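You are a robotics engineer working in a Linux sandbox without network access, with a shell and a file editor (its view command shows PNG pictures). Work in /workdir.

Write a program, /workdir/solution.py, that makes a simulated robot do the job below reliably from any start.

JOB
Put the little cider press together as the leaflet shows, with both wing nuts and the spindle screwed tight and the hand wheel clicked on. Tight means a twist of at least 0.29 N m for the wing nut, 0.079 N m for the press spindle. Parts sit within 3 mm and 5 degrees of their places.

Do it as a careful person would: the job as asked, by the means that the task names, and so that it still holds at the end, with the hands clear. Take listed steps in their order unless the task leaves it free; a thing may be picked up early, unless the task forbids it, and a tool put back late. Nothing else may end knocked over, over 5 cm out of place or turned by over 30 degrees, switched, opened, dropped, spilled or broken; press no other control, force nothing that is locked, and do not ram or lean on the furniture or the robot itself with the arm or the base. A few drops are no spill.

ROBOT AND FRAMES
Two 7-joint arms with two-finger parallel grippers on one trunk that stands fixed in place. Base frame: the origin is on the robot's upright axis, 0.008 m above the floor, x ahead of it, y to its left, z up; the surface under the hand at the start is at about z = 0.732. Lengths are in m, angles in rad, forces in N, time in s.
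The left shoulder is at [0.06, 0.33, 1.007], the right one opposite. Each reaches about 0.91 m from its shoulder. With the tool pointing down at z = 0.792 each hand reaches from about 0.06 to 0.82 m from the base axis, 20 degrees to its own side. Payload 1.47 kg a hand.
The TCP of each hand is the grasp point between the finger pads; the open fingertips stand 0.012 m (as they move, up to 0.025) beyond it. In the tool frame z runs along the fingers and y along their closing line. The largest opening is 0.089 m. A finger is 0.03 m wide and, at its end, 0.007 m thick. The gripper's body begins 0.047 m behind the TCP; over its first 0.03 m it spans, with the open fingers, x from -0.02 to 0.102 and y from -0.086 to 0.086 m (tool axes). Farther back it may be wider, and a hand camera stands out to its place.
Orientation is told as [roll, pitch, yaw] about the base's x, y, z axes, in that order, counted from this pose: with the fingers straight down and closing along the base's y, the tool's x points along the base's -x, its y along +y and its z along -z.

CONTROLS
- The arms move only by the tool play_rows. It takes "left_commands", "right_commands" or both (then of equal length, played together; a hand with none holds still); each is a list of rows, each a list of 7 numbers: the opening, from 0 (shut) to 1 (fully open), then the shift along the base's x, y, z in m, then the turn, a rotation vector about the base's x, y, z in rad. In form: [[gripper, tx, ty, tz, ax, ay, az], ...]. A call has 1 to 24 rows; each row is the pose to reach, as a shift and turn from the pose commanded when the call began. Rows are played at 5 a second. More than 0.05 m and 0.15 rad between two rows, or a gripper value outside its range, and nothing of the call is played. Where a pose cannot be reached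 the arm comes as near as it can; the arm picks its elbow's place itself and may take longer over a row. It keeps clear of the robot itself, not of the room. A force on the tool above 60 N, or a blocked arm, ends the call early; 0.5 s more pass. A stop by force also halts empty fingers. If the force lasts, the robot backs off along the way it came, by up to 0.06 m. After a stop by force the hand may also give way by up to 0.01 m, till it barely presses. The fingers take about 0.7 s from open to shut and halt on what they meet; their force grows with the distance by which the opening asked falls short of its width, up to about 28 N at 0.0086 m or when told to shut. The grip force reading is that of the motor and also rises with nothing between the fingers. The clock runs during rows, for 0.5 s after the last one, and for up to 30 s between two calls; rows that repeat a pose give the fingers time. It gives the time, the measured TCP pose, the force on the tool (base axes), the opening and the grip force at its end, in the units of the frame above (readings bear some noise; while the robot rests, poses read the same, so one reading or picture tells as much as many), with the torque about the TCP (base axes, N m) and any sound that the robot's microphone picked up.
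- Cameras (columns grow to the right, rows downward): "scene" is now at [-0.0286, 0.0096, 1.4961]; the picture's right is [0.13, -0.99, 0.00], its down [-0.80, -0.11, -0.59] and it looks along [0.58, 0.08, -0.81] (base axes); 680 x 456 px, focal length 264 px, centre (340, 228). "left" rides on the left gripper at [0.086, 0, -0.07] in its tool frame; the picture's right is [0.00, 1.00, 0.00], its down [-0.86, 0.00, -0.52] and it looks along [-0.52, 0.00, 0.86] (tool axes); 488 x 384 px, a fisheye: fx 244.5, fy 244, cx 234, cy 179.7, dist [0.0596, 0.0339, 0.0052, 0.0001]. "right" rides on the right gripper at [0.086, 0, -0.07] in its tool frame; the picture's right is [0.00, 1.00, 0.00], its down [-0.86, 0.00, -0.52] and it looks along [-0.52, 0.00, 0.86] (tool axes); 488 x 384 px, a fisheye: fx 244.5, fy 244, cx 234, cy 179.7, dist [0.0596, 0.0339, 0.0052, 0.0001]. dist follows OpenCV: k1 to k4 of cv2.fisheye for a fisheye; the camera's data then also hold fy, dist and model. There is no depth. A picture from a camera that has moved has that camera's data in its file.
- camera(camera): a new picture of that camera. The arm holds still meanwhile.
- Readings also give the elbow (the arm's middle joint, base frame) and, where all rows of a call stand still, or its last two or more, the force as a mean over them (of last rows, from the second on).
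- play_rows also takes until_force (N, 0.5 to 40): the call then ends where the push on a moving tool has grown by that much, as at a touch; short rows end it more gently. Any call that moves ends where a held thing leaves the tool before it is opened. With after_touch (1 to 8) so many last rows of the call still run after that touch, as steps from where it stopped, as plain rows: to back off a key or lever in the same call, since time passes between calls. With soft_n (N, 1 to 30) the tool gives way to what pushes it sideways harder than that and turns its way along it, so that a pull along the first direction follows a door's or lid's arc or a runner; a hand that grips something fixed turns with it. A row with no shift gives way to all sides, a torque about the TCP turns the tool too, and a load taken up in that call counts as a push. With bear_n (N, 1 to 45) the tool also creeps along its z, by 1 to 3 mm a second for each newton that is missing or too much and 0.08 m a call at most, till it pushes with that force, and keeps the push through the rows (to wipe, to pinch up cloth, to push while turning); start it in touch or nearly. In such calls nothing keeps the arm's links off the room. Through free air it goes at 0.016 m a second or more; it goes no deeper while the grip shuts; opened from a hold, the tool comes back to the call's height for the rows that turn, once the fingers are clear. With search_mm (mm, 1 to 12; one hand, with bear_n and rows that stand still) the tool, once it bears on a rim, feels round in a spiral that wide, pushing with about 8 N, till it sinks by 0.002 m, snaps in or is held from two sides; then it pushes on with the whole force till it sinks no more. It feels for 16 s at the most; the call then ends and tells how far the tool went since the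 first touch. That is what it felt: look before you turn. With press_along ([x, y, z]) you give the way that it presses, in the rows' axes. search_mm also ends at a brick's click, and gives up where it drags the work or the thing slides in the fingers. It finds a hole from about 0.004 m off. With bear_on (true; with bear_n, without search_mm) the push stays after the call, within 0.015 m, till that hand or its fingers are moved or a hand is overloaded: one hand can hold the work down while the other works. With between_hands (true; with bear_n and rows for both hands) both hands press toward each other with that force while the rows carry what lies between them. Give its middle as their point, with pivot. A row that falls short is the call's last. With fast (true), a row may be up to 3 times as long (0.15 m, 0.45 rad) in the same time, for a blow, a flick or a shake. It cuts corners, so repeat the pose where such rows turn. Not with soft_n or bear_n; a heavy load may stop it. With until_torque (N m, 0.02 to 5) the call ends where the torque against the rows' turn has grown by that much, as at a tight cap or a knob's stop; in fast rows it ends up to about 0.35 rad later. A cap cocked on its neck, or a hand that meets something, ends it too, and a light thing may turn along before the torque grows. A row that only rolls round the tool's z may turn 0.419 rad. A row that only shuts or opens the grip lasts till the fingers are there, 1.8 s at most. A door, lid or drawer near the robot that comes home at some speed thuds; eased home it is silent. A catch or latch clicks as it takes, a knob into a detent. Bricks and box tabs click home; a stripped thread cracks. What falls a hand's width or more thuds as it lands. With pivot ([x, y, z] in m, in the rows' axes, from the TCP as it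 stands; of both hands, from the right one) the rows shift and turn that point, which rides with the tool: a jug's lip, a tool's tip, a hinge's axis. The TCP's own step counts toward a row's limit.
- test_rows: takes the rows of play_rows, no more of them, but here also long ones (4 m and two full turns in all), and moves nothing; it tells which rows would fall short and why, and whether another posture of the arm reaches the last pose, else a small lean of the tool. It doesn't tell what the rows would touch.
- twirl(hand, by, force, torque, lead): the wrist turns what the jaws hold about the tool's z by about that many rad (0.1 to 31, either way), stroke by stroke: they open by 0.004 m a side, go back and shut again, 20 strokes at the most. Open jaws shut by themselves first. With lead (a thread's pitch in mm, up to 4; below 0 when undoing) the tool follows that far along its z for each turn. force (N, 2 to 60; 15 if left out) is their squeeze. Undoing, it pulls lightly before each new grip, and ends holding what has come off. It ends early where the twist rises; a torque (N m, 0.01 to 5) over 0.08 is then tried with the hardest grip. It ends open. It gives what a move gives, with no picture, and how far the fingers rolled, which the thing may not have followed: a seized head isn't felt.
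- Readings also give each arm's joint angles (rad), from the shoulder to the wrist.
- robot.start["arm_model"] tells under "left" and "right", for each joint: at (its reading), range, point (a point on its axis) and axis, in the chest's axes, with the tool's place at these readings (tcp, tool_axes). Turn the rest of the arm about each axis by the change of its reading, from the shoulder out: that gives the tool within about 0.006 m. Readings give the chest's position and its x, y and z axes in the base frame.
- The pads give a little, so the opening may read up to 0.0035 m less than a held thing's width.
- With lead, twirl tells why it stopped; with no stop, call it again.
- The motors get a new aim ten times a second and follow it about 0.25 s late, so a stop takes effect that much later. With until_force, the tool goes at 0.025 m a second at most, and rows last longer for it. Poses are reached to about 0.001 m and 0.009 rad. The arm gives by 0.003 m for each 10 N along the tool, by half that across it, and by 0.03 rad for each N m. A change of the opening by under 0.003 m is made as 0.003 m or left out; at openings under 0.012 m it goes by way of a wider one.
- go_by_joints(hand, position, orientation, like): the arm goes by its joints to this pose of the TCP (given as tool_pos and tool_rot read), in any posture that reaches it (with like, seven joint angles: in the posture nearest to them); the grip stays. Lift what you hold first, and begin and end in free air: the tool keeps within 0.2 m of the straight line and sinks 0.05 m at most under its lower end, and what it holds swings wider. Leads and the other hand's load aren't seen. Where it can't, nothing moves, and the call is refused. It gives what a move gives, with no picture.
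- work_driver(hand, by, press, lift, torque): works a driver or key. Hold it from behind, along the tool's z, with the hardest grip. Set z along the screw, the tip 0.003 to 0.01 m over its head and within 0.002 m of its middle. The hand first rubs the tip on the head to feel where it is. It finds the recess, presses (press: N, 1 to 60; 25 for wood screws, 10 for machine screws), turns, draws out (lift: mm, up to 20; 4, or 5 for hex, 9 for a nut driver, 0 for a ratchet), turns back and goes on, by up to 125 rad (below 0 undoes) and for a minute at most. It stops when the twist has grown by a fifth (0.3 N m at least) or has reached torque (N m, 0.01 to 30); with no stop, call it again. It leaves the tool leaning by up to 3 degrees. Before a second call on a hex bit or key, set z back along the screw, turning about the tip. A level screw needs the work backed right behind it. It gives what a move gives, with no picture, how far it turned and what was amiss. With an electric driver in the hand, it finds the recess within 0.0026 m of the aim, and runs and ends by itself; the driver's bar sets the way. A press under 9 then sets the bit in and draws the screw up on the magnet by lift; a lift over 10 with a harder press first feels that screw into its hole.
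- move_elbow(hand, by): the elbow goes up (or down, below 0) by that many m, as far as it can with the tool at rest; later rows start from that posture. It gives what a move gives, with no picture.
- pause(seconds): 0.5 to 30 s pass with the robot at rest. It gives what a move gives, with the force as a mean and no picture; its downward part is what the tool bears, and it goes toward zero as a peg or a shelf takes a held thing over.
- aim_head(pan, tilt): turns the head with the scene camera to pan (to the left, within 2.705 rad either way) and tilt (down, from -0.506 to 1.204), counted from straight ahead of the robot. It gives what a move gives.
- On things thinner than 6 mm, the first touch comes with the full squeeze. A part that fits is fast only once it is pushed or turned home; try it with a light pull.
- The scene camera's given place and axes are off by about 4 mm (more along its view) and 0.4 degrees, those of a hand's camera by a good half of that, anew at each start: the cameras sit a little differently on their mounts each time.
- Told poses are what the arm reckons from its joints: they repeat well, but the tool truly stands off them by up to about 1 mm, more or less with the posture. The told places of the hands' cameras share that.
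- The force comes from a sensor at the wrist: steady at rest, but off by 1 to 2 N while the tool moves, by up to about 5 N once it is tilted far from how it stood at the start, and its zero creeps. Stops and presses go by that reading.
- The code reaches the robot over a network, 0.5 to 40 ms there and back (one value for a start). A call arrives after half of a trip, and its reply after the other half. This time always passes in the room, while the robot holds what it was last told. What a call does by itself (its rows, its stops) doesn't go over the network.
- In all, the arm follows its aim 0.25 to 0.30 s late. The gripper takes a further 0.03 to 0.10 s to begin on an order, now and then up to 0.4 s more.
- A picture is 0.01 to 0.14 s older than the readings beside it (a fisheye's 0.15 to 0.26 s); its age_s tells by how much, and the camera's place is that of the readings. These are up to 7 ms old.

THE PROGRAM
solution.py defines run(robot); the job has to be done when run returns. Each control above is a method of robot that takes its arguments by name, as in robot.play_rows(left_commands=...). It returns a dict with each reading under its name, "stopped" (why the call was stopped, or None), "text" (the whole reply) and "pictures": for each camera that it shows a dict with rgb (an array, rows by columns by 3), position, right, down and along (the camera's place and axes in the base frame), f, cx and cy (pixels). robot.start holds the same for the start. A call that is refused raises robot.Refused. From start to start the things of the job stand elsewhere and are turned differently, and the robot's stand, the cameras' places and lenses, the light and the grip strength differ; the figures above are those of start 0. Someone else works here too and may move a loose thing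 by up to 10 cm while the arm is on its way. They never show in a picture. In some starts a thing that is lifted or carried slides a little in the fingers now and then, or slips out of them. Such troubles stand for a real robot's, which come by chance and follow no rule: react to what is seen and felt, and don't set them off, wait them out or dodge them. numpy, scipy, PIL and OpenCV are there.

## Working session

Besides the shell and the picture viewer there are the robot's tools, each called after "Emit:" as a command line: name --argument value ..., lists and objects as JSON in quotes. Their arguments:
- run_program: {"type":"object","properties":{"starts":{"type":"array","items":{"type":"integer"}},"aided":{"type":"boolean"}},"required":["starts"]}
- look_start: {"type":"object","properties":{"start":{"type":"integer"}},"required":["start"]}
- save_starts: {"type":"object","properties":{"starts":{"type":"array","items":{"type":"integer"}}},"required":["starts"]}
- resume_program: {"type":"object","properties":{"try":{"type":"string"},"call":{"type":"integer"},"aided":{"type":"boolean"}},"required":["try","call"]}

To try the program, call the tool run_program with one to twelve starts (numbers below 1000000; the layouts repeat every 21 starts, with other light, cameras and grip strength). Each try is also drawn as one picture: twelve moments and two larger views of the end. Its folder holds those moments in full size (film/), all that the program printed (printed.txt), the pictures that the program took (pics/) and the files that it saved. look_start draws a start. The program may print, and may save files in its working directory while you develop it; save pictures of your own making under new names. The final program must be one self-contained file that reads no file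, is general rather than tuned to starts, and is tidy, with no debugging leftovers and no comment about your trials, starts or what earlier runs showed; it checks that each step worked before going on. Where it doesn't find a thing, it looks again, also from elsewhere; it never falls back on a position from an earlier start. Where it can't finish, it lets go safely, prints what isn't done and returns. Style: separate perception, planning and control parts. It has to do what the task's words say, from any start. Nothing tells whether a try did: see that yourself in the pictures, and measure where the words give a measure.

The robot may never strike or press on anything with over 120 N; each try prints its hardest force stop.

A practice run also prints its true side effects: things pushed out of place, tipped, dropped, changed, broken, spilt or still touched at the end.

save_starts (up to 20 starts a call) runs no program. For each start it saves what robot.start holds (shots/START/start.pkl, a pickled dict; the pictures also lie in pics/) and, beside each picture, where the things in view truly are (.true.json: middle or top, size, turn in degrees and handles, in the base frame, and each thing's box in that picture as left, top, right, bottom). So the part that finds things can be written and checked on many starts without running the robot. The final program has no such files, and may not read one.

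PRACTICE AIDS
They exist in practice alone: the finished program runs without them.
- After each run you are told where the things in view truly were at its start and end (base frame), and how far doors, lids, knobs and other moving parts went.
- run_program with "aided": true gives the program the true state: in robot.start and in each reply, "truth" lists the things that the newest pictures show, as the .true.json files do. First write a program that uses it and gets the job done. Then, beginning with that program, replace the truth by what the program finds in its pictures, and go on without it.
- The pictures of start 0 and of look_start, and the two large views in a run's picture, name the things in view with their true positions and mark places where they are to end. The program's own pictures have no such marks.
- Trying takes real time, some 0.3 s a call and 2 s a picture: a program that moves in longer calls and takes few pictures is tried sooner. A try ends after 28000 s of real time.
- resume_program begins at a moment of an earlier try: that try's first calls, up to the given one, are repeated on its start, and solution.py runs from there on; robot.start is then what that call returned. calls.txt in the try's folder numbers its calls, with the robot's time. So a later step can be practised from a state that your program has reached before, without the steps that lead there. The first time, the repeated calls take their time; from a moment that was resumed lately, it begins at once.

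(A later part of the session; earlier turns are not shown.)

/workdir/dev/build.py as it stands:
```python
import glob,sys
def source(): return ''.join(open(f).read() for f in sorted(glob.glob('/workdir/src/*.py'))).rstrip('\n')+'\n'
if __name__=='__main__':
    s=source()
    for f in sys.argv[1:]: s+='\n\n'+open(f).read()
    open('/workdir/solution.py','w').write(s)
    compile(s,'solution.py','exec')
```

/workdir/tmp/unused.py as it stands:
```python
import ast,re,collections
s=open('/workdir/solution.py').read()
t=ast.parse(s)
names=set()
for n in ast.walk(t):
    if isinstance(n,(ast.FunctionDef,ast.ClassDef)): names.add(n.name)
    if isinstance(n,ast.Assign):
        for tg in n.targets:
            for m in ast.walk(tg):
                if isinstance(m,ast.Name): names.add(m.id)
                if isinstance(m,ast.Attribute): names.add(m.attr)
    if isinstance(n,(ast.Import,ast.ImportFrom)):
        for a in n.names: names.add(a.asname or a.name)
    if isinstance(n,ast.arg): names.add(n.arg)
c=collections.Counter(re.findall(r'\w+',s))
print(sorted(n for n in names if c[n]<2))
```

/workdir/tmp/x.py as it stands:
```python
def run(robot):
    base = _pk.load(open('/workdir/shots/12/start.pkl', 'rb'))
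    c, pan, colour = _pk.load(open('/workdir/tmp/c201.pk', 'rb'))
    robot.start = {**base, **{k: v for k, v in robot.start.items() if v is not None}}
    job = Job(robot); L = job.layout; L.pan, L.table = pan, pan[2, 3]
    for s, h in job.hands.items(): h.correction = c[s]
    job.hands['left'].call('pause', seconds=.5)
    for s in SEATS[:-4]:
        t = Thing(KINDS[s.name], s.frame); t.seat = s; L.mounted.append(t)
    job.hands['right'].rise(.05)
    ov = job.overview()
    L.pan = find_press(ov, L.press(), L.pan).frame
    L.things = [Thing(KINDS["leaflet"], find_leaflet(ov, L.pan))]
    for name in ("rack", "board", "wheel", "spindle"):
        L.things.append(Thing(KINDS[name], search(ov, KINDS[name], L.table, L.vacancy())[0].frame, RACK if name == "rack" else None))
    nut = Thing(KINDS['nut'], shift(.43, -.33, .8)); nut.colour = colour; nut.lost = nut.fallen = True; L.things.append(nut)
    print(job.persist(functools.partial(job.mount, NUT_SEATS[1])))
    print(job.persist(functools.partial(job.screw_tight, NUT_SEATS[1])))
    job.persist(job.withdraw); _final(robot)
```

```bash
cd /workdir && grep -v "fit_press\|^\.\.\." runs/055_start201/printed.txt | cut -c1-190 | head -70
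```

```text
   find_press  sup 0.53 n 2839 at [467.3  61.9 736.5] d [0.3 0.6 1.2] [ 0.   0.  -0.2]
   search rack sup 0.21 n 3272 at [732.4 388.2 736.2] scores [0.52, 0.32, 0.32]
   search board sup 0.66 n 620 at [ 792.2 -203.9  736.4] scores [1.3, 0.73, 0.5]
   search wheel sup 0.77 n 499 at [ 879.5 -288.2  735.4] scores [1.61, 0.54, 0.43]
   search spindle sup 0.42 n 351 at [820.9 -74.4 750.7] scores [0.94, 0.51, 0.47]
   #22 elbow r -0.07
   #26 elbow r 0.01
   #30 elbow r 0.20
   hunt nut v0024r 0.48 [ 431. -368.  749.] t170 0.26 [ 432. -359.  746.] t110 0.25 [ 419. -375.  748.] t48
   #43 elbow r -0.18
   hunt nut v0036r 0.51 [ 431. -367.  748.] t171
   fit_closely nut v0036r v0041r v0048r sup 0.44 n 428 at [ 431.6 -367.5  758.8] d [ 2.  -1.6 -1.1] [ 4.1  9.1 -2.1]
   #57 elbow l 0.32
   leans 0:4 11:-0 5:1 6:5 1:-0 10:0 4:0 7:2 2:-0 9:0 3:0 8:-0 [-0.7  1. ] | true []
   fit_resting nut v0066r sup 0.52 n 144 at [ 430.6 -367.8  759. ] d [-0.9 -0.4  0.2] [-0.9 -0.9  0.2]
   #70 lower 5N left 0.2 dxy [ 0.3 -0.2] F [-1.  -0.1  0. ]
   #71 shut 45.9 F [-0.6 -0.2  0.4] tilt 51
   #75 elbow r 0.00
   #76 r ! heard: thud
   #76 r ! stopped in row 9 (right hand): the held thing left the tool; the commanded pose is now the measured one
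Trouble: the nut has slipped out of the fingers.
   #84 elbow r 0.01
   hunt nut v0080r 0.52 [ 514. -284.  742.] t131 0.16 [ 519. -302.  744.] t24 0.00 [ 291. -244.  744.] t90
   #99 elbow r 0.07
   hunt nut v0091r 0.54 [ 514. -284.  743.] t120
   fit_closely nut v0091r v0096r v0104r sup 0.42 n 421 at [ 513.4 -293.2  749.8] d [0.2 1.1 0.7] [ 10.1 151.3 -89.4]
   #107 elbow l -0.11
   #115 elbow l 0.34
   leans 0:4 11:-0 5:1 6:5 1:0 10:0 4:0 7:-0 2:0 9:0 3:0 8:-0 [-0.8  1.1] | true []
   #122 elbow r 0.02
   fit_resting nut v0126r sup 0.57 n 136 at [ 514.6 -293.9  750. ] d [ 1.2 -0.7  0.1] [-1.   0.5  0.9]
   #130 lower 5N left -0.1 dxy [-0.4  0.2] F [-1.1 -0.3  0.4]
   #131 shut 45.9 F [-2.7 -0.5  5.7] tilt 17
   fit_held  v0136r sup 0.57 n 123 at [-7.7  0.4 16. ] d [-0.9  0.5 -0.4] [-0.1 -0.6  0.4]
   #137 lower 4N left 1.8 dxy [ 0.5 -0.2] F [-0.5 -0.6  1.1]
   #139 set down at [ 480.  -300.   744.3]
   fit_closely nut v0143r v0148r sup 0.49 n 275 at [ 481.7 -298.4  745.7] d [1.2 1.8 1.3] [-12.6  13.9  -2. ]
   fit_resting nut v0153r sup 0.69 n 140 at [ 482.5 -298.2  745.5] d [ 0.8  0.2 -0.2] [ 0.5 -0.2  0.8]
   #155 lower 5N left 0.2 dxy [0.6 0. ] F [-0.3 -0.2  0.9]
   #156 lower 2N left -2.2 dxy [ 0.5 -0.3] F [-0.6 -0.3  0.9]
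   #157 shut 44.9 F [ 0.2 -1.4  2.9] tilt 0
   #159 r ! stopped in row 5 (right hand): the held thing left the tool; the commanded pose is now the measured one
Trouble: the nut has slipped out of the fingers.
   hunt nut v0163r 0.48 [ 428. -360.  746.] t110 0.44 [ 428. -360.  744.] t77 0.31 [ 420. -355.  742.] t117
   hunt nut v0173r 0.66 [ 428. -359.  746.] t88
   fit_closely nut v0173r v0177r v0181r sup 0.50 n 411 at [ 437.1 -351.4  746. ] d [-0.2  0.5  0.5] [131.5 115.1   1.4]
   #185 elbow l -0.09
   #191 elbow l 0.12
   leans 0:4 11:0 5:0 6:5 1:0 10:0 4:-0 7:-0 2:0 9:0 3:-0 8:2 [-0.8  1.1] | true []
   fit_resting nut v0200r sup 0.59 n 140 at [ 436.5 -350.6  745.5] d [-0.7  0.8 -0.5] [-1.1  1.2 -0.1]
   #202 lower 5N left -0.4 dxy [-0.2  0. ] F [-0.5 -0.5  0.4]
   #203 lower 2N left -2.1 dxy [ 0.3 -0.1] F [-0.8 -0.5  1.3]
   #204 shut 44.9 F [-1.2 -1.   3.8] tilt 0
   #207 elbow r 0.02
   fit_held  v0211r sup 0.67 n 127 at [-17.2   0.8  15.2] d [-0.4  0.5  0.3] [-0.   2.1 -0. ]
   #212 lower 3N left 0.1 dxy [0. 0.] F [-0.7 -0.3  0.2]
   #214 set down at [ 480.  -360.   739.9]
   fit_closely nut v0218r v0222r sup 0.47 n 293 at [ 480.2 -361.5  733.7] d [ 0.2 -2.7 -1.6] [ 1.6 -1.1 -0.6]
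   fit_resting nut v0226r sup 0.68 n 142 at [ 482.1 -362.7  734.1] d [ 1.8 -1.2  0.4] [-1.5  0.5  0. ]
   #228 lower 5N left 0.4 dxy [-0.3  0.1] F [-0.3 -0.4  0.5]
   #229 shut 45.5 F [-0.5 -0.3  0.9] tilt 17
   fit_held  v0232r sup 0.55 n 124 at [-7.   0.6 29.2] d [-0.1  0.3 -0.5] [-0.  -0.6 -0.1]
   #236 lower 5N left -1.9 dxy [-0.  -0.1] F [-0.8 -0.6  0.8]
   fit_seated  v0241r v0243r sup 0.51 n 300 at [476.  -41.6 941.1] d [-0.4  0.5 -0.9] [-0.2  0.  -0.4]
True
   fit_screw  v0246r sup 0.56 n 157 at [475.2 -42.6 940.8] d [-0.9 -0.2  6. ] [  0.1  -0.3 104.5]
   #248 lower 4N left -0.3 dxy [-0.  -0.3] F [-0.6 -0.4  0.8]
   twists  S3 S4 S2 S4 S3 S3 S3 S3 S3 S3 S2 S2 S1 0 32 32 39 30 39 38 47 39 43 59 66 60 73 tilt 0.1
   fit_screw  v0318r v0320r sup 0.61 n 285 at [475.7 -42.8 933.3] d [-0.7 -0.1 -1.5] [-0.6 -0.1 76.7]
True
```

```bash
cd /workdir && sed -i 's/nut.lost = nut.fallen = True/nut.lost = True/; /screw_tight/d; s/shift(.43, -.33, .8)/shift(.45, -.36, .8)/' tmp/x.py && python3 dev/build.py dev/dbg.py tmp/x.py
```

```text
(no output)
```

Emit:
resume_program --try "054_start201" --call 708

```text
start 201: the program ran to its end; ended at 1609 s after 127 calls; force stops 0; side effects: none; picture: runs/056_start201/film.png
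truly, at the start (base frame, m): press pan middle [0.683, 0.095, 0.842], turned -83.0 degrees; oak stave middle [0.688, 0.487, 0.796], turned -81.0 degrees; oak stave middle [0.743, 0.495, 0.796], turned -81.0 degrees; oak stave middle [0.695, 0.445, 0.796], turned -81.0 degrees; oak stave middle [0.75, 0.454, 0.796], turned -81.0 degrees; oak stave middle [0.701, 0.404, 0.796], turned -81.0 degrees; oak stave middle [0.757, 0.413, 0.796], turned -81.0 degrees; oak stave middle [0.708, 0.362, 0.796], turned -81.0 degrees; oak stave middle [0.763, 0.371, 0.796], turned -81.0 degrees; oak stave middle [0.715, 0.321, 0.796], turned -81.0 degrees; oak stave middle [0.77, 0.33, 0.796], turned -81.0 degrees; oak stave middle [0.721, 0.279, 0.796], turned -81.0 degrees; oak stave middle [0.777, 0.288, 0.796], turned -81.0 degrees; drain plate middle [0.475, 0.541, 0.746], turned -10.0 degrees; basket hoop middle [0.557, 0.365, 0.747], turned -78.0 degrees; press ram middle [0.715, -0.108, 0.795], turned -76.0 degrees
truly, at the end (base frame, m): press pan middle [0.456, 0.061, 0.842], turned -85.0 degrees; oak stave middle [0.456, -0.003, 0.817], turned -100.0 degrees; oak stave middle [0.403, 0.073, 0.817], turned -11.0 degrees; oak stave middle [0.446, 0.123, 0.816], turned -71.0 degrees; oak stave middle [0.425, 0.011, 0.817], turned -131.0 degrees; oak stave middle [0.48, 0.127, 0.816], turned -101.0 degrees; oak stave middle [0.518, 0.019, 0.816], turned 140.0 degrees; oak stave middle [0.489, 0.0, 0.817], turned 110.0 degrees; oak stave middle [0.53, 0.083, 0.816], turned 19.0 degrees; oak stave middle [0.417, 0.104, 0.816], turned -40.0 degrees; oak stave middle [0.406, 0.039, 0.817], turned -160.0 degrees; oak stave middle [0.51, 0.111, 0.816], turned -130.0 degrees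; oak stave middle [0.533, 0.05, 0.816], turned -10.0 degrees; basket hoop middle [0.469, 0.062, 0.859], turned -87.0 degrees; press ram middle [0.468, 0.062, 0.831], turned -72.0 degrees; press crossbar middle [0.467, 0.061, 0.925], turned -85.0 degrees
8  1.1 -0.5]
   #118 eased [-0.2  1.3 -1. ]
   fit_press  v0123r v0125r sup 0.52 n 2376 at [467.7  61.9 735.7] d [0.1 0.2 0.4] [0.  0.  0.1]
   fit_seated  v0123r v0125r sup 0.50 n 297 at [475.9 -41.6 940.7] d [-0.3  0.1 -1. ] [-0.2  0.   0.6]
True
........................................................................................................................................................................................................................................................................................................................................................................................................................................................................................................................................................................................................................................................................................................................................................................................................................................................................................................................................................................................................................................................................................................................................................................................................................................................................................................................................................................................................................................................................................................................................................................................................................................................................................................................................................................................................................................................................................................................................................................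..................................................................................................................................................................................................................................................................................................................................................................
```

```bash
cd /workdir && grep -v "fit_press\|^\.\.\.\|elbow" runs/056_start201/printed.txt | cut -c1-170 | sed -n 6,40p; python3 dev/build.py; awk 'length>120' solution.py; python3 tmp/unused.py; cp solution.py tmp/solution_057.py; rm -rf tmp/src_057; cp -r src tmp/src_057
```

```text
   hunt nut v0024r 0.42 [ 431. -369.  747.] t176 0.26 [ 433. -358.  747.] t41 0.22 [ 418. -376.  746.] t37
   hunt nut v0035r 0.56 [ 431. -367.  749.] t175
   fit_closely nut v0035r v0040r v0045r sup 0.51 n 424 at [ 431.7 -367.3  759.4] d [ 1.5 -1.1 -0.7] [2.2 5.8 0.8]
   fit_resting nut v0049r sup 0.54 n 141 at [ 430.5 -367.9  759.6] d [-1.2 -0.7  0.1] [-0.6 -1.2  0.1]
   #51 lower 5N left 0.0 dxy [-0.1 -0.7] F [-0.5 -0.1  0.6]
   #52 shut 45.9 F [-0.8 -0.6  0.6] tilt 52
   fit_held  v0060r sup 0.49 n 121 at [ 2.2  0.1 10.5] d [-0.4  0.3  1.5] [ 0.  -0.4 -0. ]
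   #61 lower 4N left 2.9 dxy [-0.1  0.1] F [-0.9 -0.4  0.9]
   #63 set down at [ 480.  -330.   748.9]
   fit_closely nut v0073r v0077r sup 0.59 n 284 at [ 485.2 -333.3  742.2] d [ 5.2 -3.4 -6.6] [12.3 27.8 -3.3]
   fit_resting nut v0081r sup 0.69 n 144 at [ 488.  -333.2  743.1] d [2.9 0.1 0.9] [-1.8  0.8  1.5]
   #83 lower 5N left 0.0 dxy [0.2 0.3] F [-0.8 -0.3  0.4]
   #84 lower 2N left -1.5 dxy [-0.2  0.3] F [-0.4 -0.1  1.2]
   #85 shut 44.9 F [-0.2  1.   3.3] tilt 0
   fit_held  v0092r sup 0.60 n 126 at [-18.2   0.2  16.5] d [-1.1  0.3 -0.5] [-0.  -0.4 -0. ]
   #93 lower 3N left 0.1 dxy [-0.5 -1.1] F [-0.2  0.1  0.6]
   #95 set down at [ 480.  -360.   738.6]
   fit_closely nut v0099r v0103r sup 0.53 n 310 at [ 477.6 -361.3  738. ] d [-1.8  0.6  2.7] [-0.2  2.4  3.9]
   fit_resting nut v0107r sup 0.69 n 145 at [ 477.8 -360.8  737.1] d [ 0.2  0.5 -0.9] [-1.1 -0.5 -0.8]
   #109 lower 5N left 0.4 dxy [ 0.9 -0.4] F [-0.6 -0.4  1. ]
   #111 shut 45.9 F [-0.7 -0.1  0.8] tilt 18
   fit_held  v0114r sup 0.36 n 130 at [-7.6 -0.2 30.5] d [-0.4  0.7  0.2] [-0.  -0.2 -0.3]
   #118 lower 5N left 1.0 dxy [-0.5 -0.1] F [-0.8  1.1 -0.5]
   #118 eased [-0.2  1.3 -1. ]
   fit_seated  v0123r v0125r sup 0.50 n 297 at [475.9 -41.6 940.7] d [-0.3  0.1 -1. ] [-0.2  0.   0.6]
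True
[]
```

Emit:
run_program --starts '[206,207,208,209,210,211,212,213,214,215,216,217]'

```text
start 206: the program ran to its end; ended at 1915 s after 937 calls; force stops 0; side effects: none; picture: runs/057_start206/film.png
truly, at the start (base frame, m): press pan middle [0.626, 0.012, 0.853], turned -90.0 degrees; oak stave middle [0.709, 0.439, 0.807], turned -93.0 degrees; oak stave middle [0.765, 0.435, 0.807], turned -93.0 degrees; oak stave middle [0.707, 0.397, 0.807], turned -93.0 degrees; oak stave middle [0.763, 0.393, 0.807], turned -93.0 degrees; oak stave middle [0.704, 0.355, 0.807], turned -93.0 degrees; oak stave middle [0.76, 0.351, 0.807], turned -93.0 degrees; oak stave middle [0.702, 0.313, 0.807], turned -93.0 degrees; oak stave middle [0.758, 0.31, 0.807], turned -93.0 degrees; oak stave middle [0.699, 0.271, 0.807], turned -93.0 degrees; oak stave middle [0.755, 0.268, 0.807], turned -93.0 degrees; oak stave middle [0.697, 0.229, 0.807], turned -93.0 degrees; oak stave middle [0.753, 0.226, 0.807], turned -93.0 degrees; drain plate middle [0.508, 0.428, 0.757], turned 150.0 degrees; basket hoop middle [0.532, 0.246, 0.758], turned -93.0 degrees; press ram middle [0.616, -0.191, 0.806], turned 95.0 degrees
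truly, at the end (base frame, m): press pan middle [0.496, 0.017, 0.853], turned -91.0 degrees; oak stave middle [0.555, 0.062, 0.827], turned -136.0 degrees; oak stave middle [0.571, -0.002, 0.827], turned 164.0 degrees; oak stave middle [0.461, 0.063, 0.827], turned 134.0 degrees; oak stave middle [0.444, 0.0, 0.827], turned 14.0 degrees; oak stave middle [0.524, -0.048, 0.827], turned 104.0 degrees; oak stave middle [0.572, 0.033, 0.827], turned 15.0 degrees; oak stave middle [0.526, 0.08, 0.827], turned -106.0 degrees; oak stave middle [0.554, -0.031, 0.827], turned 135.0 degrees; oak stave middle [0.492, 0.08, 0.827], turned -76.0 degrees; oak stave middle [0.46, -0.029, 0.827], turned -136.0 degrees; oak stave middle [0.49, -0.047, 0.827], turned -106.0 degrees; oak stave middle [0.444, 0.034, 0.827], turned -16.0 degrees; basket hoop middle [0.508, 0.016, 0.87], turned -79.0 degrees; press ram middle [0.508, 0.016, 0.842], turned 94.0 degrees; press crossbar middle [0.508, 0.016, 0.936], turned -91.0 degrees
The cider press is put together.

start 207: the program ran to its end; ended at 956 s after 469 calls; force stops 0; side effects: press stave is still touched; picture: runs/057_start207/film.png
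truly, at the start (base frame, m): press pan middle [0.621, 0.151, 0.844], turned -81.0 degrees; oak stave middle [0.635, 0.586, 0.798], turned -77.0 degrees; oak stave middle [0.69, 0.599, 0.798], turned -77.0 degrees; oak stave middle [0.645, 0.545, 0.798], turned -77.0 degrees; oak stave middle [0.699, 0.558, 0.798], turned -77.0 degrees; oak stave middle [0.654, 0.504, 0.798], turned -77.0 degrees; oak stave middle [0.709, 0.517, 0.798], turned -77.0 degrees; oak stave middle [0.663, 0.463, 0.798], turned -77.0 degrees; oak stave middle [0.718, 0.476, 0.798], turned -77.0 degrees; oak stave middle [0.673, 0.422, 0.798], turned -77.0 degrees; oak stave middle [0.727, 0.435, 0.798], turned -77.0 degrees; oak stave middle [0.682, 0.381, 0.798], turned -77.0 degrees; oak stave middle [0.737, 0.394, 0.798], turned -77.0 degrees; drain plate middle [0.437, 0.594, 0.748], turned 107.0 degrees; basket hoop middle [0.527, 0.407, 0.748], turned -70.0 degrees; press ram middle [0.777, -0.037, 0.797], turned -71.0 degrees
truly, at the end (base frame, m): press pan middle [0.437, 0.086, 0.844], turned -79.0 degrees; oak stave middle [0.485, 0.143, 0.818], turned -124.0 degrees; oak stave middle [0.69, 0.599, 0.798], turned -77.0 degrees; oak stave middle [0.478, 0.029, 0.818], turned -64.0 degrees; oak stave middle [0.541, 0.169, 0.789], turned 60.0 degrees; oak stave middle [0.454, 0.154, 0.818], turned -94.0 degrees; oak stave middle [0.503, 0.051, 0.818], turned -34.0 degrees; oak stave middle [0.42, 0.147, 0.818], turned -64.0 degrees; oak stave middle [0.412, 0.034, 0.818], turned -124.0 degrees; oak stave middle [0.444, 0.023, 0.818], turned -94.0 degrees; oak stave middle [0.383, 0.093, 0.818], turned -4.0 degrees; oak stave middle [0.394, 0.125, 0.818], turned 146.0 degrees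; oak stave middle [0.737, 0.394, 0.798], turned -77.0 degrees; drain plate middle [0.448, 0.088, 0.778], turned 72.0 degrees; basket hoop middle [0.527, 0.407, 0.748], turned -70.0 degrees; press ram middle [0.777, -0.037, 0.797], turned -71.0 degrees
Trouble: the stave has slipped out of the fingers.
Trouble: the left hand met something on its way.
Trouble: the left hand met something on its way.
Trouble: the left hand met something on its way.
Trouble: the left hand met something on its way.
Trouble: the left hand met something on its way.
Trouble: the left hand met something on its way.
Trouble: the left hand met something on its way.
Trouble: the left hand met something on its way.
Trouble: the left hand met something on its way.
Trouble: the left hand met something on its way.
Trouble: the left hand met something on its way.
Trouble: the left hand met something on its way.
Trouble: the left hand met something on its way.
Trouble: the left hand met something on its way.
Trouble: the left hand met something on its way.
Trouble: the left hand met something on its way.
Trouble: the left hand met something on its way.
Trouble: the left hand met something on its way.
Trouble: the left hand met something on its way.
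Trouble: the left hand met something on its way.
Trouble: the left hand met something on its way.
Trouble: the left hand met something on its way.
Trouble: the left hand met something on its way.
Trouble: the left hand met something on its way.
Trouble: the left hand met something on its way.
Trouble: the left hand met something on its way.
Trouble: the left hand met something on its way.
Trouble: the left hand met something on its way.
Trouble: the left hand met something on its way.
The hands could not be withdrawn.
Not done: mounting the stave; standing the staves upright; mounting the hoop; mounting the ram; mounting the beam; trying the beam; mounting the nut; screwing the nut tight; mounting the spindle; screwing the spindle tight; mounting the wheel; clicking the wheel on.

start 208: the program ran to its end; ended at 1781 s after 852 calls; force stops 0; side effects: none; picture: runs/057_start208/film.png
truly, at the start (base frame, m): press pan middle [0.611, 0.021, 0.845], turned -90.0 degrees; oak stave middle [0.712, 0.437, 0.799], turned -95.0 degrees; oak stave middle [0.768, 0.432, 0.799], turned -95.0 degrees; oak stave middle [0.709, 0.396, 0.799], turned -95.0 degrees; oak stave middle [0.764, 0.39, 0.799], turned -95.0 degrees; oak stave middle [0.705, 0.354, 0.799], turned -95.0 degrees; oak stave middle [0.76, 0.349, 0.799], turned -95.0 degrees; oak stave middle [0.701, 0.312, 0.799], turned -95.0 degrees; oak stave middle [0.756, 0.307, 0.799], turned -95.0 degrees; oak stave middle [0.697, 0.27, 0.799], turned -95.0 degrees; oak stave middle [0.753, 0.265, 0.799], turned -95.0 degrees; oak stave middle [0.693, 0.228, 0.799], turned -95.0 degrees; oak stave middle [0.749, 0.223, 0.799], turned -95.0 degrees; drain plate middle [0.463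, 0.441, 0.749], turned -169.0 degrees; basket hoop middle [0.478, 0.25, 0.75], turned -86.0 degrees; press ram middle [0.604, -0.195, 0.798], turned -94.0 degrees
truly, at the end (base frame, m): press pan middle [0.496, 0.014, 0.845], turned -90.0 degrees; oak stave middle [0.555, 0.06, 0.819], turned -135.0 degrees; oak stave middle [0.571, -0.003, 0.819], turned 166.0 degrees; oak stave middle [0.461, 0.06, 0.819], turned 135.0 degrees; oak stave middle [0.444, -0.003, 0.819], turned -165.0 degrees; oak stave middle [0.525, -0.05, 0.819], turned 105.0 degrees; oak stave middle [0.572, 0.031, 0.819], turned 15.0 degrees; oak stave middle [0.491, -0.05, 0.819], turned -105.0 degrees; oak stave middle [0.444, 0.03, 0.819], turned 165.0 degrees; oak stave middle [0.491, 0.077, 0.819], turned -76.0 degrees; oak stave middle [0.461, -0.033, 0.819], turned -135.0 degrees; oak stave middle [0.525, 0.078, 0.819], turned -105.0 degrees; oak stave middle [0.555, -0.033, 0.819], turned -45.0 degrees; basket hoop middle [0.508, 0.014, 0.862], turned -70.0 degrees; press ram middle [0.508, 0.013, 0.834], turned -93.0 degrees; press crossbar middle [0.508, 0.013, 0.928], turned -90.0 degrees
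The cider press is put together.

start 209: the program ran to its end; ended at 1982 s after 959 calls; force stops 0; side effects: none; picture: runs/057_start209/film.png
truly, at the start (base frame, m): press pan middle [0.605, 0.031, 0.839], turned -92.0 degrees; oak stave middle [0.689, 0.452, 0.793], turned -91.0 degrees; oak stave middle [0.745, 0.451, 0.793], turned -91.0 degrees; oak stave middle [0.689, 0.41, 0.793], turned -91.0 degrees; oak stave middle [0.745, 0.409, 0.793], turned -91.0 degrees; oak stave middle [0.688, 0.368, 0.793], turned -91.0 degrees; oak stave middle [0.744, 0.367, 0.793], turned -91.0 degrees; oak stave middle [0.687, 0.326, 0.793], turned -91.0 degrees; oak stave middle [0.743, 0.325, 0.793], turned -91.0 degrees; oak stave middle [0.687, 0.284, 0.793], turned -91.0 degrees; oak stave middle [0.743, 0.283, 0.793], turned -91.0 degrees; oak stave middle [0.686, 0.242, 0.793], turned -91.0 degrees; oak stave middle [0.742, 0.241, 0.793], turned -91.0 degrees; drain plate middle [0.529, 0.518, 0.743], turned 40.0 degrees; basket hoop middle [0.524, 0.273, 0.743], turned -81.0 degrees; press ram middle [0.629, -0.184, 0.792], turned -76.0 degrees
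truly, at the end (base frame, m): press pan middle [0.493, 0.014, 0.839], turned -89.0 degrees; oak stave middle [0.55, 0.061, 0.813], turned -134.0 degrees; oak stave middle [0.569, -0.002, 0.813], turned 166.0 degrees; oak stave middle [0.457, 0.059, 0.813], turned 136.0 degrees; oak stave middle [0.441, -0.005, 0.813], turned -164.0 degrees; oak stave middle [0.488, -0.05, 0.813], turned -104.0 degrees; oak stave middle [0.44, 0.03, 0.813], turned -14.0 degrees; oak stave middle [0.487, 0.077, 0.813], turned -74.0 degrees; oak stave middle [0.458, -0.033, 0.813], turned -134.0 degrees; oak stave middle [0.521, 0.077, 0.813], turned -104.0 degrees; oak stave middle [0.552, -0.032, 0.813], turned -44.0 degrees; oak stave middle [0.522, -0.049, 0.813], turned -74.0 degrees; oak stave middle [0.567, 0.032, 0.813], turned -164.0 degrees; basket hoop middle [0.504, 0.013, 0.855], turned -75.0 degrees; press ram middle [0.504, 0.015, 0.828], turned -79.0 degrees; press crossbar middle [0.505, 0.014, 0.922], turned -89.0 degrees
Trouble: the hoop has slipped out of the fingers.
The cider press is put together.

start 210: the program ran to its end; ended at 2088 s after 1025 calls; force stops 0; side effects: none; picture: runs/057_start210/film.png
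truly, at the start (base frame, m): press pan middle [0.57, 0.1, 0.838], turned -85.0 degrees; oak stave middle [0.651, 0.557, 0.792], turned -95.0 degrees; oak stave middle [0.707, 0.552, 0.792], turned -95.0 degrees; oak stave middle [0.647, 0.515, 0.792], turned -95.0 degrees; oak stave middle [0.703, 0.51, 0.792], turned -95.0 degrees; oak stave middle [0.644, 0.473, 0.792], turned -95.0 degrees; oak stave middle [0.699, 0.468, 0.792], turned -95.0 degrees; oak stave middle [0.64, 0.432, 0.792], turned -95.0 degrees; oak stave middle [0.696, 0.426, 0.792], turned -95.0 degrees; oak stave middle [0.636, 0.39, 0.792], turned -95.0 degrees; oak stave middle [0.692, 0.385, 0.792], turned -95.0 degrees; oak stave middle [0.632, 0.348, 0.792], turned -95.0 degrees; oak stave middle [0.688, 0.343, 0.792], turned -95.0 degrees; drain plate middle [0.441, 0.566, 0.742], turned 25.0 degrees; basket hoop middle [0.328, 0.343, 0.742], turned 34.0 degrees; press ram middle [0.634, -0.101, 0.791], turned -87.0 degrees
truly, at the end (base frame, m): press pan middle [0.507, 0.061, 0.838], turned -86.0 degrees; oak stave middle [0.475, 0.012, 0.812], turned -131.0 degrees; oak stave middle [0.583, 0.049, 0.812], turned 169.0 degrees; oak stave middle [0.468, 0.105, 0.812], turned 139.0 degrees; oak stave middle [0.456, 0.04, 0.812], turned -161.0 degrees; oak stave middle [0.54, 0.0, 0.812], turned -71.0 degrees; oak stave middle [0.581, 0.084, 0.812], turned -161.0 degrees; oak stave middle [0.506, -0.003, 0.812], turned -101.0 degrees; oak stave middle [0.453, 0.075, 0.812], turned -11.0 degrees; oak stave middle [0.531, 0.127, 0.812], turned -102.0 degrees; oak stave middle [0.568, 0.019, 0.812], turned -41.0 degrees; oak stave middle [0.497, 0.124, 0.812], turned -71.0 degrees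; oak stave middle [0.562, 0.112, 0.812], turned -131.0 degrees; basket hoop middle [0.518, 0.062, 0.854], turned 28.0 degrees; press ram middle [0.518, 0.062, 0.827], turned -82.0 degrees; press crossbar middle [0.519, 0.062, 0.921], turned 94.0 degrees
Trouble: the hoop is not where it was.
The cider press is put together.

start 211: the program ran to its end; ended at 1889 s after 930 calls; force stops 0; side effects: none; picture: runs/057_start211/film.png
truly, at the start (base frame, m): press pan middle [0.608, 0.008, 0.842], turned -87.0 degrees; oak stave middle [0.661, 0.412, 0.796], turned -82.0 degrees; oak stave middle [0.716, 0.42, 0.796], turned -82.0 degrees; oak stave middle [0.667, 0.371, 0.796], turned -82.0 degrees; oak stave middle [0.722, 0.379, 0.796], turned -82.0 degrees; oak stave middle [0.673, 0.329, 0.796], turned -82.0 degrees; oak stave middle [0.728, 0.337, 0.796], turned -82.0 degrees; oak stave middle [0.679, 0.288, 0.796], turned -82.0 degrees; oak stave middle [0.734, 0.296, 0.796], turned -82.0 degrees; oak stave middle [0.685, 0.246, 0.796], turned -82.0 degrees; oak stave middle [0.74, 0.254, 0.796], turned -82.0 degrees; oak stave middle [0.69, 0.205, 0.796], turned -82.0 degrees; oak stave middle [0.746, 0.212, 0.796], turned -82.0 degrees; drain plate middle [0.493, 0.432, 0.746], turned 124.0 degrees; basket hoop middle [0.541, 0.261, 0.746], turned -85.0 degrees; press ram middle [0.635, -0.191, 0.795], turned -93.0 degrees
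truly, at the end (base frame, m): press pan middle [0.491, 0.018, 0.842], turned -89.0 degrees; oak stave middle [0.485, 0.081, 0.816], turned -74.0 degrees; oak stave middle [0.457, -0.029, 0.816], turned -134.0 degrees; oak stave middle [0.519, 0.082, 0.816], turned -104.0 degrees; oak stave middle [0.55, -0.028, 0.816], turned -44.0 degrees; oak stave middle [0.487, -0.046, 0.816], turned -104.0 degrees; oak stave middle [0.438, 0.034, 0.816], turned -14.0 degrees; oak stave middle [0.521, -0.046, 0.816], turned -74.0 degrees; oak stave middle [0.566, 0.036, 0.816], turned 16.0 degrees; oak stave middle [0.455, 0.063, 0.816], turned -44.0 degrees; oak stave middle [0.439, -0.001, 0.816], turned -165.0 degrees; oak stave middle [0.549, 0.065, 0.816], turned -134.0 degrees; oak stave middle [0.567, 0.001, 0.816], turned -15.0 degrees; basket hoop middle [0.503, 0.017, 0.858], turned -98.0 degrees; press ram middle [0.501, 0.018, 0.831], turned -92.0 degrees; press crossbar middle [0.503, 0.017, 0.925], turned 91.0 degrees
The cider press is put together.

start 212: the program ran to its end; ended at 2202 s after 1047 calls; force stops 0; side effects: none; picture: runs/057_start212/film.png
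truly, at the start (base frame, m): press pan middle [0.628, 0.007, 0.848], turned -83.0 degrees; oak stave middle [0.672, 0.403, 0.802], turned -85.0 degrees; oak stave middle [0.727, 0.407, 0.802], turned -85.0 degrees; oak stave middle [0.675, 0.361, 0.802], turned -85.0 degrees; oak stave middle [0.731, 0.365, 0.802], turned -85.0 degrees; oak stave middle [0.679, 0.319, 0.802], turned -85.0 degrees; oak stave middle [0.734, 0.324, 0.802], turned -85.0 degrees; oak stave middle [0.682, 0.277, 0.802], turned -85.0 degrees; oak stave middle [0.738, 0.282, 0.802], turned -85.0 degrees; oak stave middle [0.685, 0.235, 0.802], turned -85.0 degrees; oak stave middle [0.741, 0.24, 0.802], turned -85.0 degrees; oak stave middle [0.689, 0.193, 0.802], turned -85.0 degrees; oak stave middle [0.745, 0.198, 0.802], turned -85.0 degrees; drain plate middle [0.456, 0.429, 0.752], turned 179.0 degrees; basket hoop middle [0.502, 0.236, 0.752], turned 83.0 degrees; press ram middle [0.674, -0.19, 0.801], turned -177.0 degrees
truly, at the end (base frame, m): press pan middle [0.497, 0.017, 0.848], turned -81.0 degrees; oak stave middle [0.515, 0.085, 0.822], turned -96.0 degrees; oak stave middle [0.562, -0.02, 0.822], turned -36.0 degrees; oak stave middle [0.481, 0.079, 0.822], turned -66.0 degrees; oak stave middle [0.469, -0.034, 0.822], turned -126.0 degrees; oak stave middle [0.502, -0.046, 0.822], turned -96.0 degrees; oak stave middle [0.443, 0.026, 0.822], turned -6.0 degrees; oak stave middle [0.535, -0.041, 0.822], turned -66.0 degrees; oak stave middle [0.568, 0.046, 0.822], turned -156.0 degrees; oak stave middle [0.454, 0.057, 0.822], turned 144.0 degrees; oak stave middle [0.447, -0.008, 0.822], turned -156.0 degrees; oak stave middle [0.547, 0.073, 0.822], turned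 -126.0 degrees; oak stave middle [0.574, 0.013, 0.822], turned -5.0 degrees; basket hoop middle [0.508, 0.019, 0.864], turned 77.0 degrees; press ram middle [0.508, 0.019, 0.837], turned -167.0 degrees; press crossbar middle [0.508, 0.019, 0.931], turned -81.0 degrees
Trouble: the nut has slipped out of the fingers.
Trouble: the nut has slipped out of the fingers.
The cider press is put together.

start 213: the program ran to its end; ended at 1844 s after 913 calls; force stops 0; side effects: none; picture: runs/057_start213/film.png
truly, at the start (base frame, m): press pan middle [0.631, -0.021, 0.851], turned -85.0 degrees; oak stave middle [0.661, 0.362, 0.805], turned -83.0 degrees; oak stave middle [0.716, 0.369, 0.805], turned -83.0 degrees; oak stave middle [0.666, 0.32, 0.805], turned -83.0 degrees; oak stave middle [0.721, 0.327, 0.805], turned -83.0 degrees; oak stave middle [0.671, 0.278, 0.805], turned -83.0 degrees; oak stave middle [0.727, 0.285, 0.805], turned -83.0 degrees; oak stave middle [0.676, 0.237, 0.805], turned -83.0 degrees; oak stave middle [0.732, 0.244, 0.805], turned -83.0 degrees; oak stave middle [0.682, 0.195, 0.805], turned -83.0 degrees; oak stave middle [0.737, 0.202, 0.805], turned -83.0 degrees; oak stave middle [0.687, 0.153, 0.805], turned -83.0 degrees; oak stave middle [0.743, 0.16, 0.805], turned -83.0 degrees; drain plate middle [0.502, 0.4, 0.755], turned 27.0 degrees; basket hoop middle [0.536, 0.203, 0.755], turned -90.0 degrees; press ram middle [0.728, -0.227, 0.804], turned -91.0 degrees
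truly, at the end (base frame, m): press pan middle [0.493, -0.011, 0.851], turned -86.0 degrees; oak stave middle [0.483, 0.052, 0.825], turned -71.0 degrees; oak stave middle [0.461, -0.059, 0.825], turned -131.0 degrees; oak stave middle [0.517, 0.055, 0.825], turned -101.0 degrees; oak stave middle [0.555, -0.053, 0.825], turned -41.0 degrees; oak stave middle [0.493, -0.075, 0.825], turned -101.0 degrees; oak stave middle [0.44, 0.002, 0.825], turned -11.0 degrees; oak stave middle [0.527, -0.072, 0.825], turned -71.0 degrees; oak stave middle [0.567, 0.012, 0.825], turned -161.0 degrees; oak stave middle [0.455, 0.033, 0.825], turned 139.0 degrees; oak stave middle [0.443, -0.032, 0.825], turned -161.0 degrees; oak stave middle [0.548, 0.04, 0.825], turned -131.0 degrees; oak stave middle [0.569, -0.022, 0.825], turned -11.0 degrees; basket hoop middle [0.505, -0.009, 0.867], turned -100.0 degrees; press ram middle [0.505, -0.01, 0.84], turned -86.0 degrees; press crossbar middle [0.504, -0.01, 0.934], turned 94.0 degrees
The cider press is put together.

start 214: the program ran to its end; ended at 2115 s after 1039 calls; force stops 0; side effects: none; picture: runs/057_start214/film.png
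truly, at the start (base frame, m): press pan middle [0.639, 0.069, 0.849], turned -90.0 degrees; oak stave middle [0.63, 0.466, 0.803], turned -70.0 degrees; oak stave middle [0.683, 0.485, 0.803], turned -70.0 degrees; oak stave middle [0.644, 0.427, 0.803], turned -70.0 degrees; oak stave middle [0.697, 0.446, 0.803], turned -70.0 degrees; oak stave middle [0.659, 0.387, 0.803], turned -70.0 degrees; oak stave middle [0.711, 0.406, 0.803], turned -70.0 degrees; oak stave middle [0.673, 0.347, 0.803], turned -70.0 degrees; oak stave middle [0.726, 0.366, 0.803], turned -70.0 degrees; oak stave middle [0.687, 0.308, 0.803], turned -70.0 degrees; oak stave middle [0.74, 0.327, 0.803], turned -70.0 degrees; oak stave middle [0.701, 0.268, 0.803], turned -70.0 degrees; oak stave middle [0.754, 0.287, 0.803], turned -70.0 degrees; drain plate middle [0.403, 0.538, 0.753], turned -102.0 degrees; basket hoop middle [0.495, 0.36, 0.753], turned 105.0 degrees; press ram middle [0.622, -0.158, 0.802], turned -93.0 degrees
truly, at the end (base frame, m): press pan middle [0.476, 0.049, 0.849], turned -89.0 degrees; oak stave middle [0.469, 0.112, 0.823], turned -74.0 degrees; oak stave middle [0.533, 0.097, 0.823], turned -134.0 degrees; oak stave middle [0.503, 0.113, 0.823], turned -104.0 degrees; oak stave middle [0.535, 0.004, 0.823], turned -43.0 degrees; oak stave middle [0.472, -0.014, 0.823], turned -104.0 degrees; oak stave middle [0.423, 0.066, 0.823], turned -13.0 degrees; oak stave middle [0.506, -0.014, 0.823], turned -73.0 degrees; oak stave middle [0.551, 0.068, 0.823], turned 16.0 degrees; oak stave middle [0.44, 0.095, 0.823], turned -44.0 degrees; oak stave middle [0.424, 0.031, 0.823], turned -164.0 degrees; oak stave middle [0.442, 0.002, 0.823], turned -134.0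 degrees; oak stave middle [0.551, 0.034, 0.823], turned -14.0 degrees; basket hoop middle [0.487, 0.05, 0.865], turned 122.0 degrees; press ram middle [0.487, 0.05, 0.838], turned -91.0 degrees; press crossbar middle [0.487, 0.049, 0.932], turned -89.0 degrees
Trouble: the nut is not where it was.
Trouble: the nut has slipped out of the fingers.
The cider press is put together.

start 215: the program ran to its end; ended at 1915 s after 947 calls; force stops 0; side effects: none; picture: runs/057_start215/film.png
truly, at the start (base frame, m): press pan middle [0.653, 0.019, 0.84], turned -82.0 degrees; oak stave middle [0.629, 0.418, 0.794], turned -67.0 degrees; oak stave middle [0.681, 0.44, 0.794], turned -67.0 degrees; oak stave middle [0.646, 0.379, 0.794], turned -67.0 degrees; oak stave middle [0.697, 0.401, 0.794], turned -67.0 degrees; oak stave middle [0.662, 0.34, 0.794], turned -67.0 degrees; oak stave middle [0.714, 0.362, 0.794], turned -67.0 degrees; oak stave middle [0.678, 0.302, 0.794], turned -67.0 degrees; oak stave middle [0.73, 0.323, 0.794], turned -67.0 degrees; oak stave middle [0.695, 0.263, 0.794], turned -67.0 degrees; oak stave middle [0.746, 0.285, 0.794], turned -67.0 degrees; oak stave middle [0.711, 0.224, 0.794], turned -67.0 degrees; oak stave middle [0.762, 0.246, 0.794], turned -67.0 degrees; drain plate middle [0.361, 0.418, 0.744], turned 26.0 degrees; basket hoop middle [0.393, 0.194, 0.744], turned 97.0 degrees; press ram middle [0.717, -0.175, 0.793], turned -80.0 degrees
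truly, at the end (base frame, m): press pan middle [0.545, 0.039, 0.84], turned -82.0 degrees; oak stave middle [0.53, 0.101, 0.814], turned -67.0 degrees; oak stave middle [0.503, 0.081, 0.814], turned 143.0 degrees; oak stave middle [0.563, 0.107, 0.814], turned -96.0 degrees; oak stave middle [0.517, -0.013, 0.814], turned -127.0 degrees; oak stave middle [0.548, -0.024, 0.814], turned -97.0 degrees; oak stave middle [0.609, 0.002, 0.814], turned -36.0 degrees; oak stave middle [0.582, -0.019, 0.814], turned -67.0 degrees; oak stave middle [0.617, 0.067, 0.814], turned 23.0 degrees; oak stave middle [0.596, 0.094, 0.814], turned -127.0 degrees; oak stave middle [0.495, 0.015, 0.814], turned -157.0 degrees; oak stave middle [0.49, 0.048, 0.814], turned -7.0 degrees; oak stave middle [0.622, 0.033, 0.814], turned -7.0 degrees; drain plate middle [0.556, 0.041, 0.774], turned 35.0 degrees; basket hoop middle [0.556, 0.041, 0.856], turned 90.0 degrees; press ram middle [0.556, 0.04, 0.829], turned -72.0 degrees
The cider press is put together.

start 216: the program ran to its end; ended at 1880 s after 915 calls; force stops 0; side effects: none; picture: runs/057_start216/film.png
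truly, at the start (base frame, m): press pan middle [0.577, 0.092, 0.841], turned -93.0 degrees; oak stave middle [0.732, 0.464, 0.795], turned -97.0 degrees; oak stave middle [0.787, 0.456, 0.795], turned -97.0 degrees; oak stave middle [0.726, 0.422, 0.795], turned -97.0 degrees; oak stave middle [0.782, 0.415, 0.795], turned -97.0 degrees; oak stave middle [0.721, 0.38, 0.795], turned -97.0 degrees; oak stave middle [0.777, 0.373, 0.795], turned -97.0 degrees; oak stave middle [0.716, 0.339, 0.795], turned -97.0 degrees; oak stave middle [0.771, 0.331, 0.795], turned -97.0 degrees; oak stave middle [0.711, 0.297, 0.795], turned -97.0 degrees; oak stave middle [0.766, 0.29, 0.795], turned -97.0 degrees; oak stave middle [0.705, 0.255, 0.795], turned -97.0 degrees; oak stave middle [0.761, 0.248, 0.795], turned -97.0 degrees; drain plate middle [0.624, 0.574, 0.745], turned -79.0 degrees; basket hoop middle [0.497, 0.341, 0.745], turned -111.0 degrees; press ram middle [0.596, -0.128, 0.794], turned -87.0 degrees
truly, at the end (base frame, m): press pan middle [0.48, 0.028, 0.841], turned -91.0 degrees; oak stave middle [0.539, 0.074, 0.815], turned -136.0 degrees; oak stave middle [0.555, 0.009, 0.815], turned -16.0 degrees; oak stave middle [0.446, 0.075, 0.815], turned -46.0 degrees; oak stave middle [0.427, 0.012, 0.815], turned -166.0 degrees; oak stave middle [0.508, -0.036, 0.815], turned 104.0 degrees; oak stave middle [0.555, 0.044, 0.815], turned -165.0 degrees; oak stave middle [0.473, -0.036, 0.815], turned -106.0 degrees; oak stave middle [0.428, 0.046, 0.815], turned -16.0 degrees; oak stave middle [0.51, 0.091, 0.815], turned -106.0 degrees; oak stave middle [0.537, -0.02, 0.815], turned 134.0 degrees; oak stave middle [0.476, 0.091, 0.815], turned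 -76.0 degrees; oak stave middle [0.444, -0.018, 0.815], turned -136.0 degrees; drain plate middle [0.492, 0.028, 0.775], turned -80.0 degrees; basket hoop middle [0.492, 0.027, 0.857], turned -96.0 degrees; press ram middle [0.492, 0.028, 0.83], turned -88.0 degrees
The cider press is put together.

start 217: the program ran to its end; ended at 2160 s after 1040 calls; force stops 0; side effects: none; picture: runs/057_start217/film.png
truly, at the start (base frame, m): press pan middle [0.601, 0.14, 0.848], turned -87.0 degrees; oak stave middle [0.68, 0.531, 0.802], turned -96.0 degrees; oak stave middle [0.736, 0.525, 0.802], turned -96.0 degrees; oak stave middle [0.675, 0.489, 0.802], turned -96.0 degrees; oak stave middle [0.731, 0.483, 0.802], turned -96.0 degrees; oak stave middle [0.671, 0.447, 0.802], turned -96.0 degrees; oak stave middle [0.726, 0.441, 0.802], turned -96.0 degrees; oak stave middle [0.666, 0.406, 0.802], turned -96.0 degrees; oak stave middle [0.721, 0.4, 0.802], turned -96.0 degrees; oak stave middle [0.661, 0.364, 0.802], turned -96.0 degrees; oak stave middle [0.717, 0.358, 0.802], turned -96.0 degrees; oak stave middle [0.656, 0.322, 0.802], turned -96.0 degrees; oak stave middle [0.712, 0.316, 0.802], turned -96.0 degrees; drain plate middle [0.522, 0.624, 0.752], turned -9.0 degrees; basket hoop middle [0.497, 0.401, 0.752], turned -55.0 degrees; press ram middle [0.633, -0.06, 0.801], turned -92.0 degrees
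truly, at the end (base frame, m): press pan middle [0.436, 0.081, 0.848], turned -89.0 degrees; oak stave middle [0.494, 0.128, 0.822], turned -135.0 degrees; oak stave middle [0.511, 0.065, 0.822], turned -14.0 degrees; oak stave middle [0.401, 0.128, 0.822], turned 135.0 degrees; oak stave middle [0.385, 0.063, 0.822], turned -164.0 degrees; oak stave middle [0.466, 0.017, 0.822], turned -75.0 degrees; oak stave middle [0.512, 0.099, 0.822], turned 15.0 degrees; oak stave middle [0.431, 0.017, 0.822], turned -104.0 degrees; oak stave middle [0.383, 0.098, 0.822], turned 165.0 degrees; oak stave middle [0.465, 0.145, 0.822], turned -104.0 degrees; oak stave middle [0.495, 0.035, 0.822], turned -44.0 degrees; oak stave middle [0.43, 0.144, 0.822], turned -74.0 degrees; oak stave middle [0.401, 0.034, 0.822], turned -135.0 degrees; basket hoop middle [0.448, 0.081, 0.864], turned -66.0 degrees; press ram middle [0.447, 0.081, 0.837], turned -91.0 degrees; press crossbar middle [0.447, 0.08, 0.931], turned -90.0 degrees
Trouble: the plate has slipped out of the fingers.
Trouble: the stave has slipped out of the fingers.
The cider press is put together.
```

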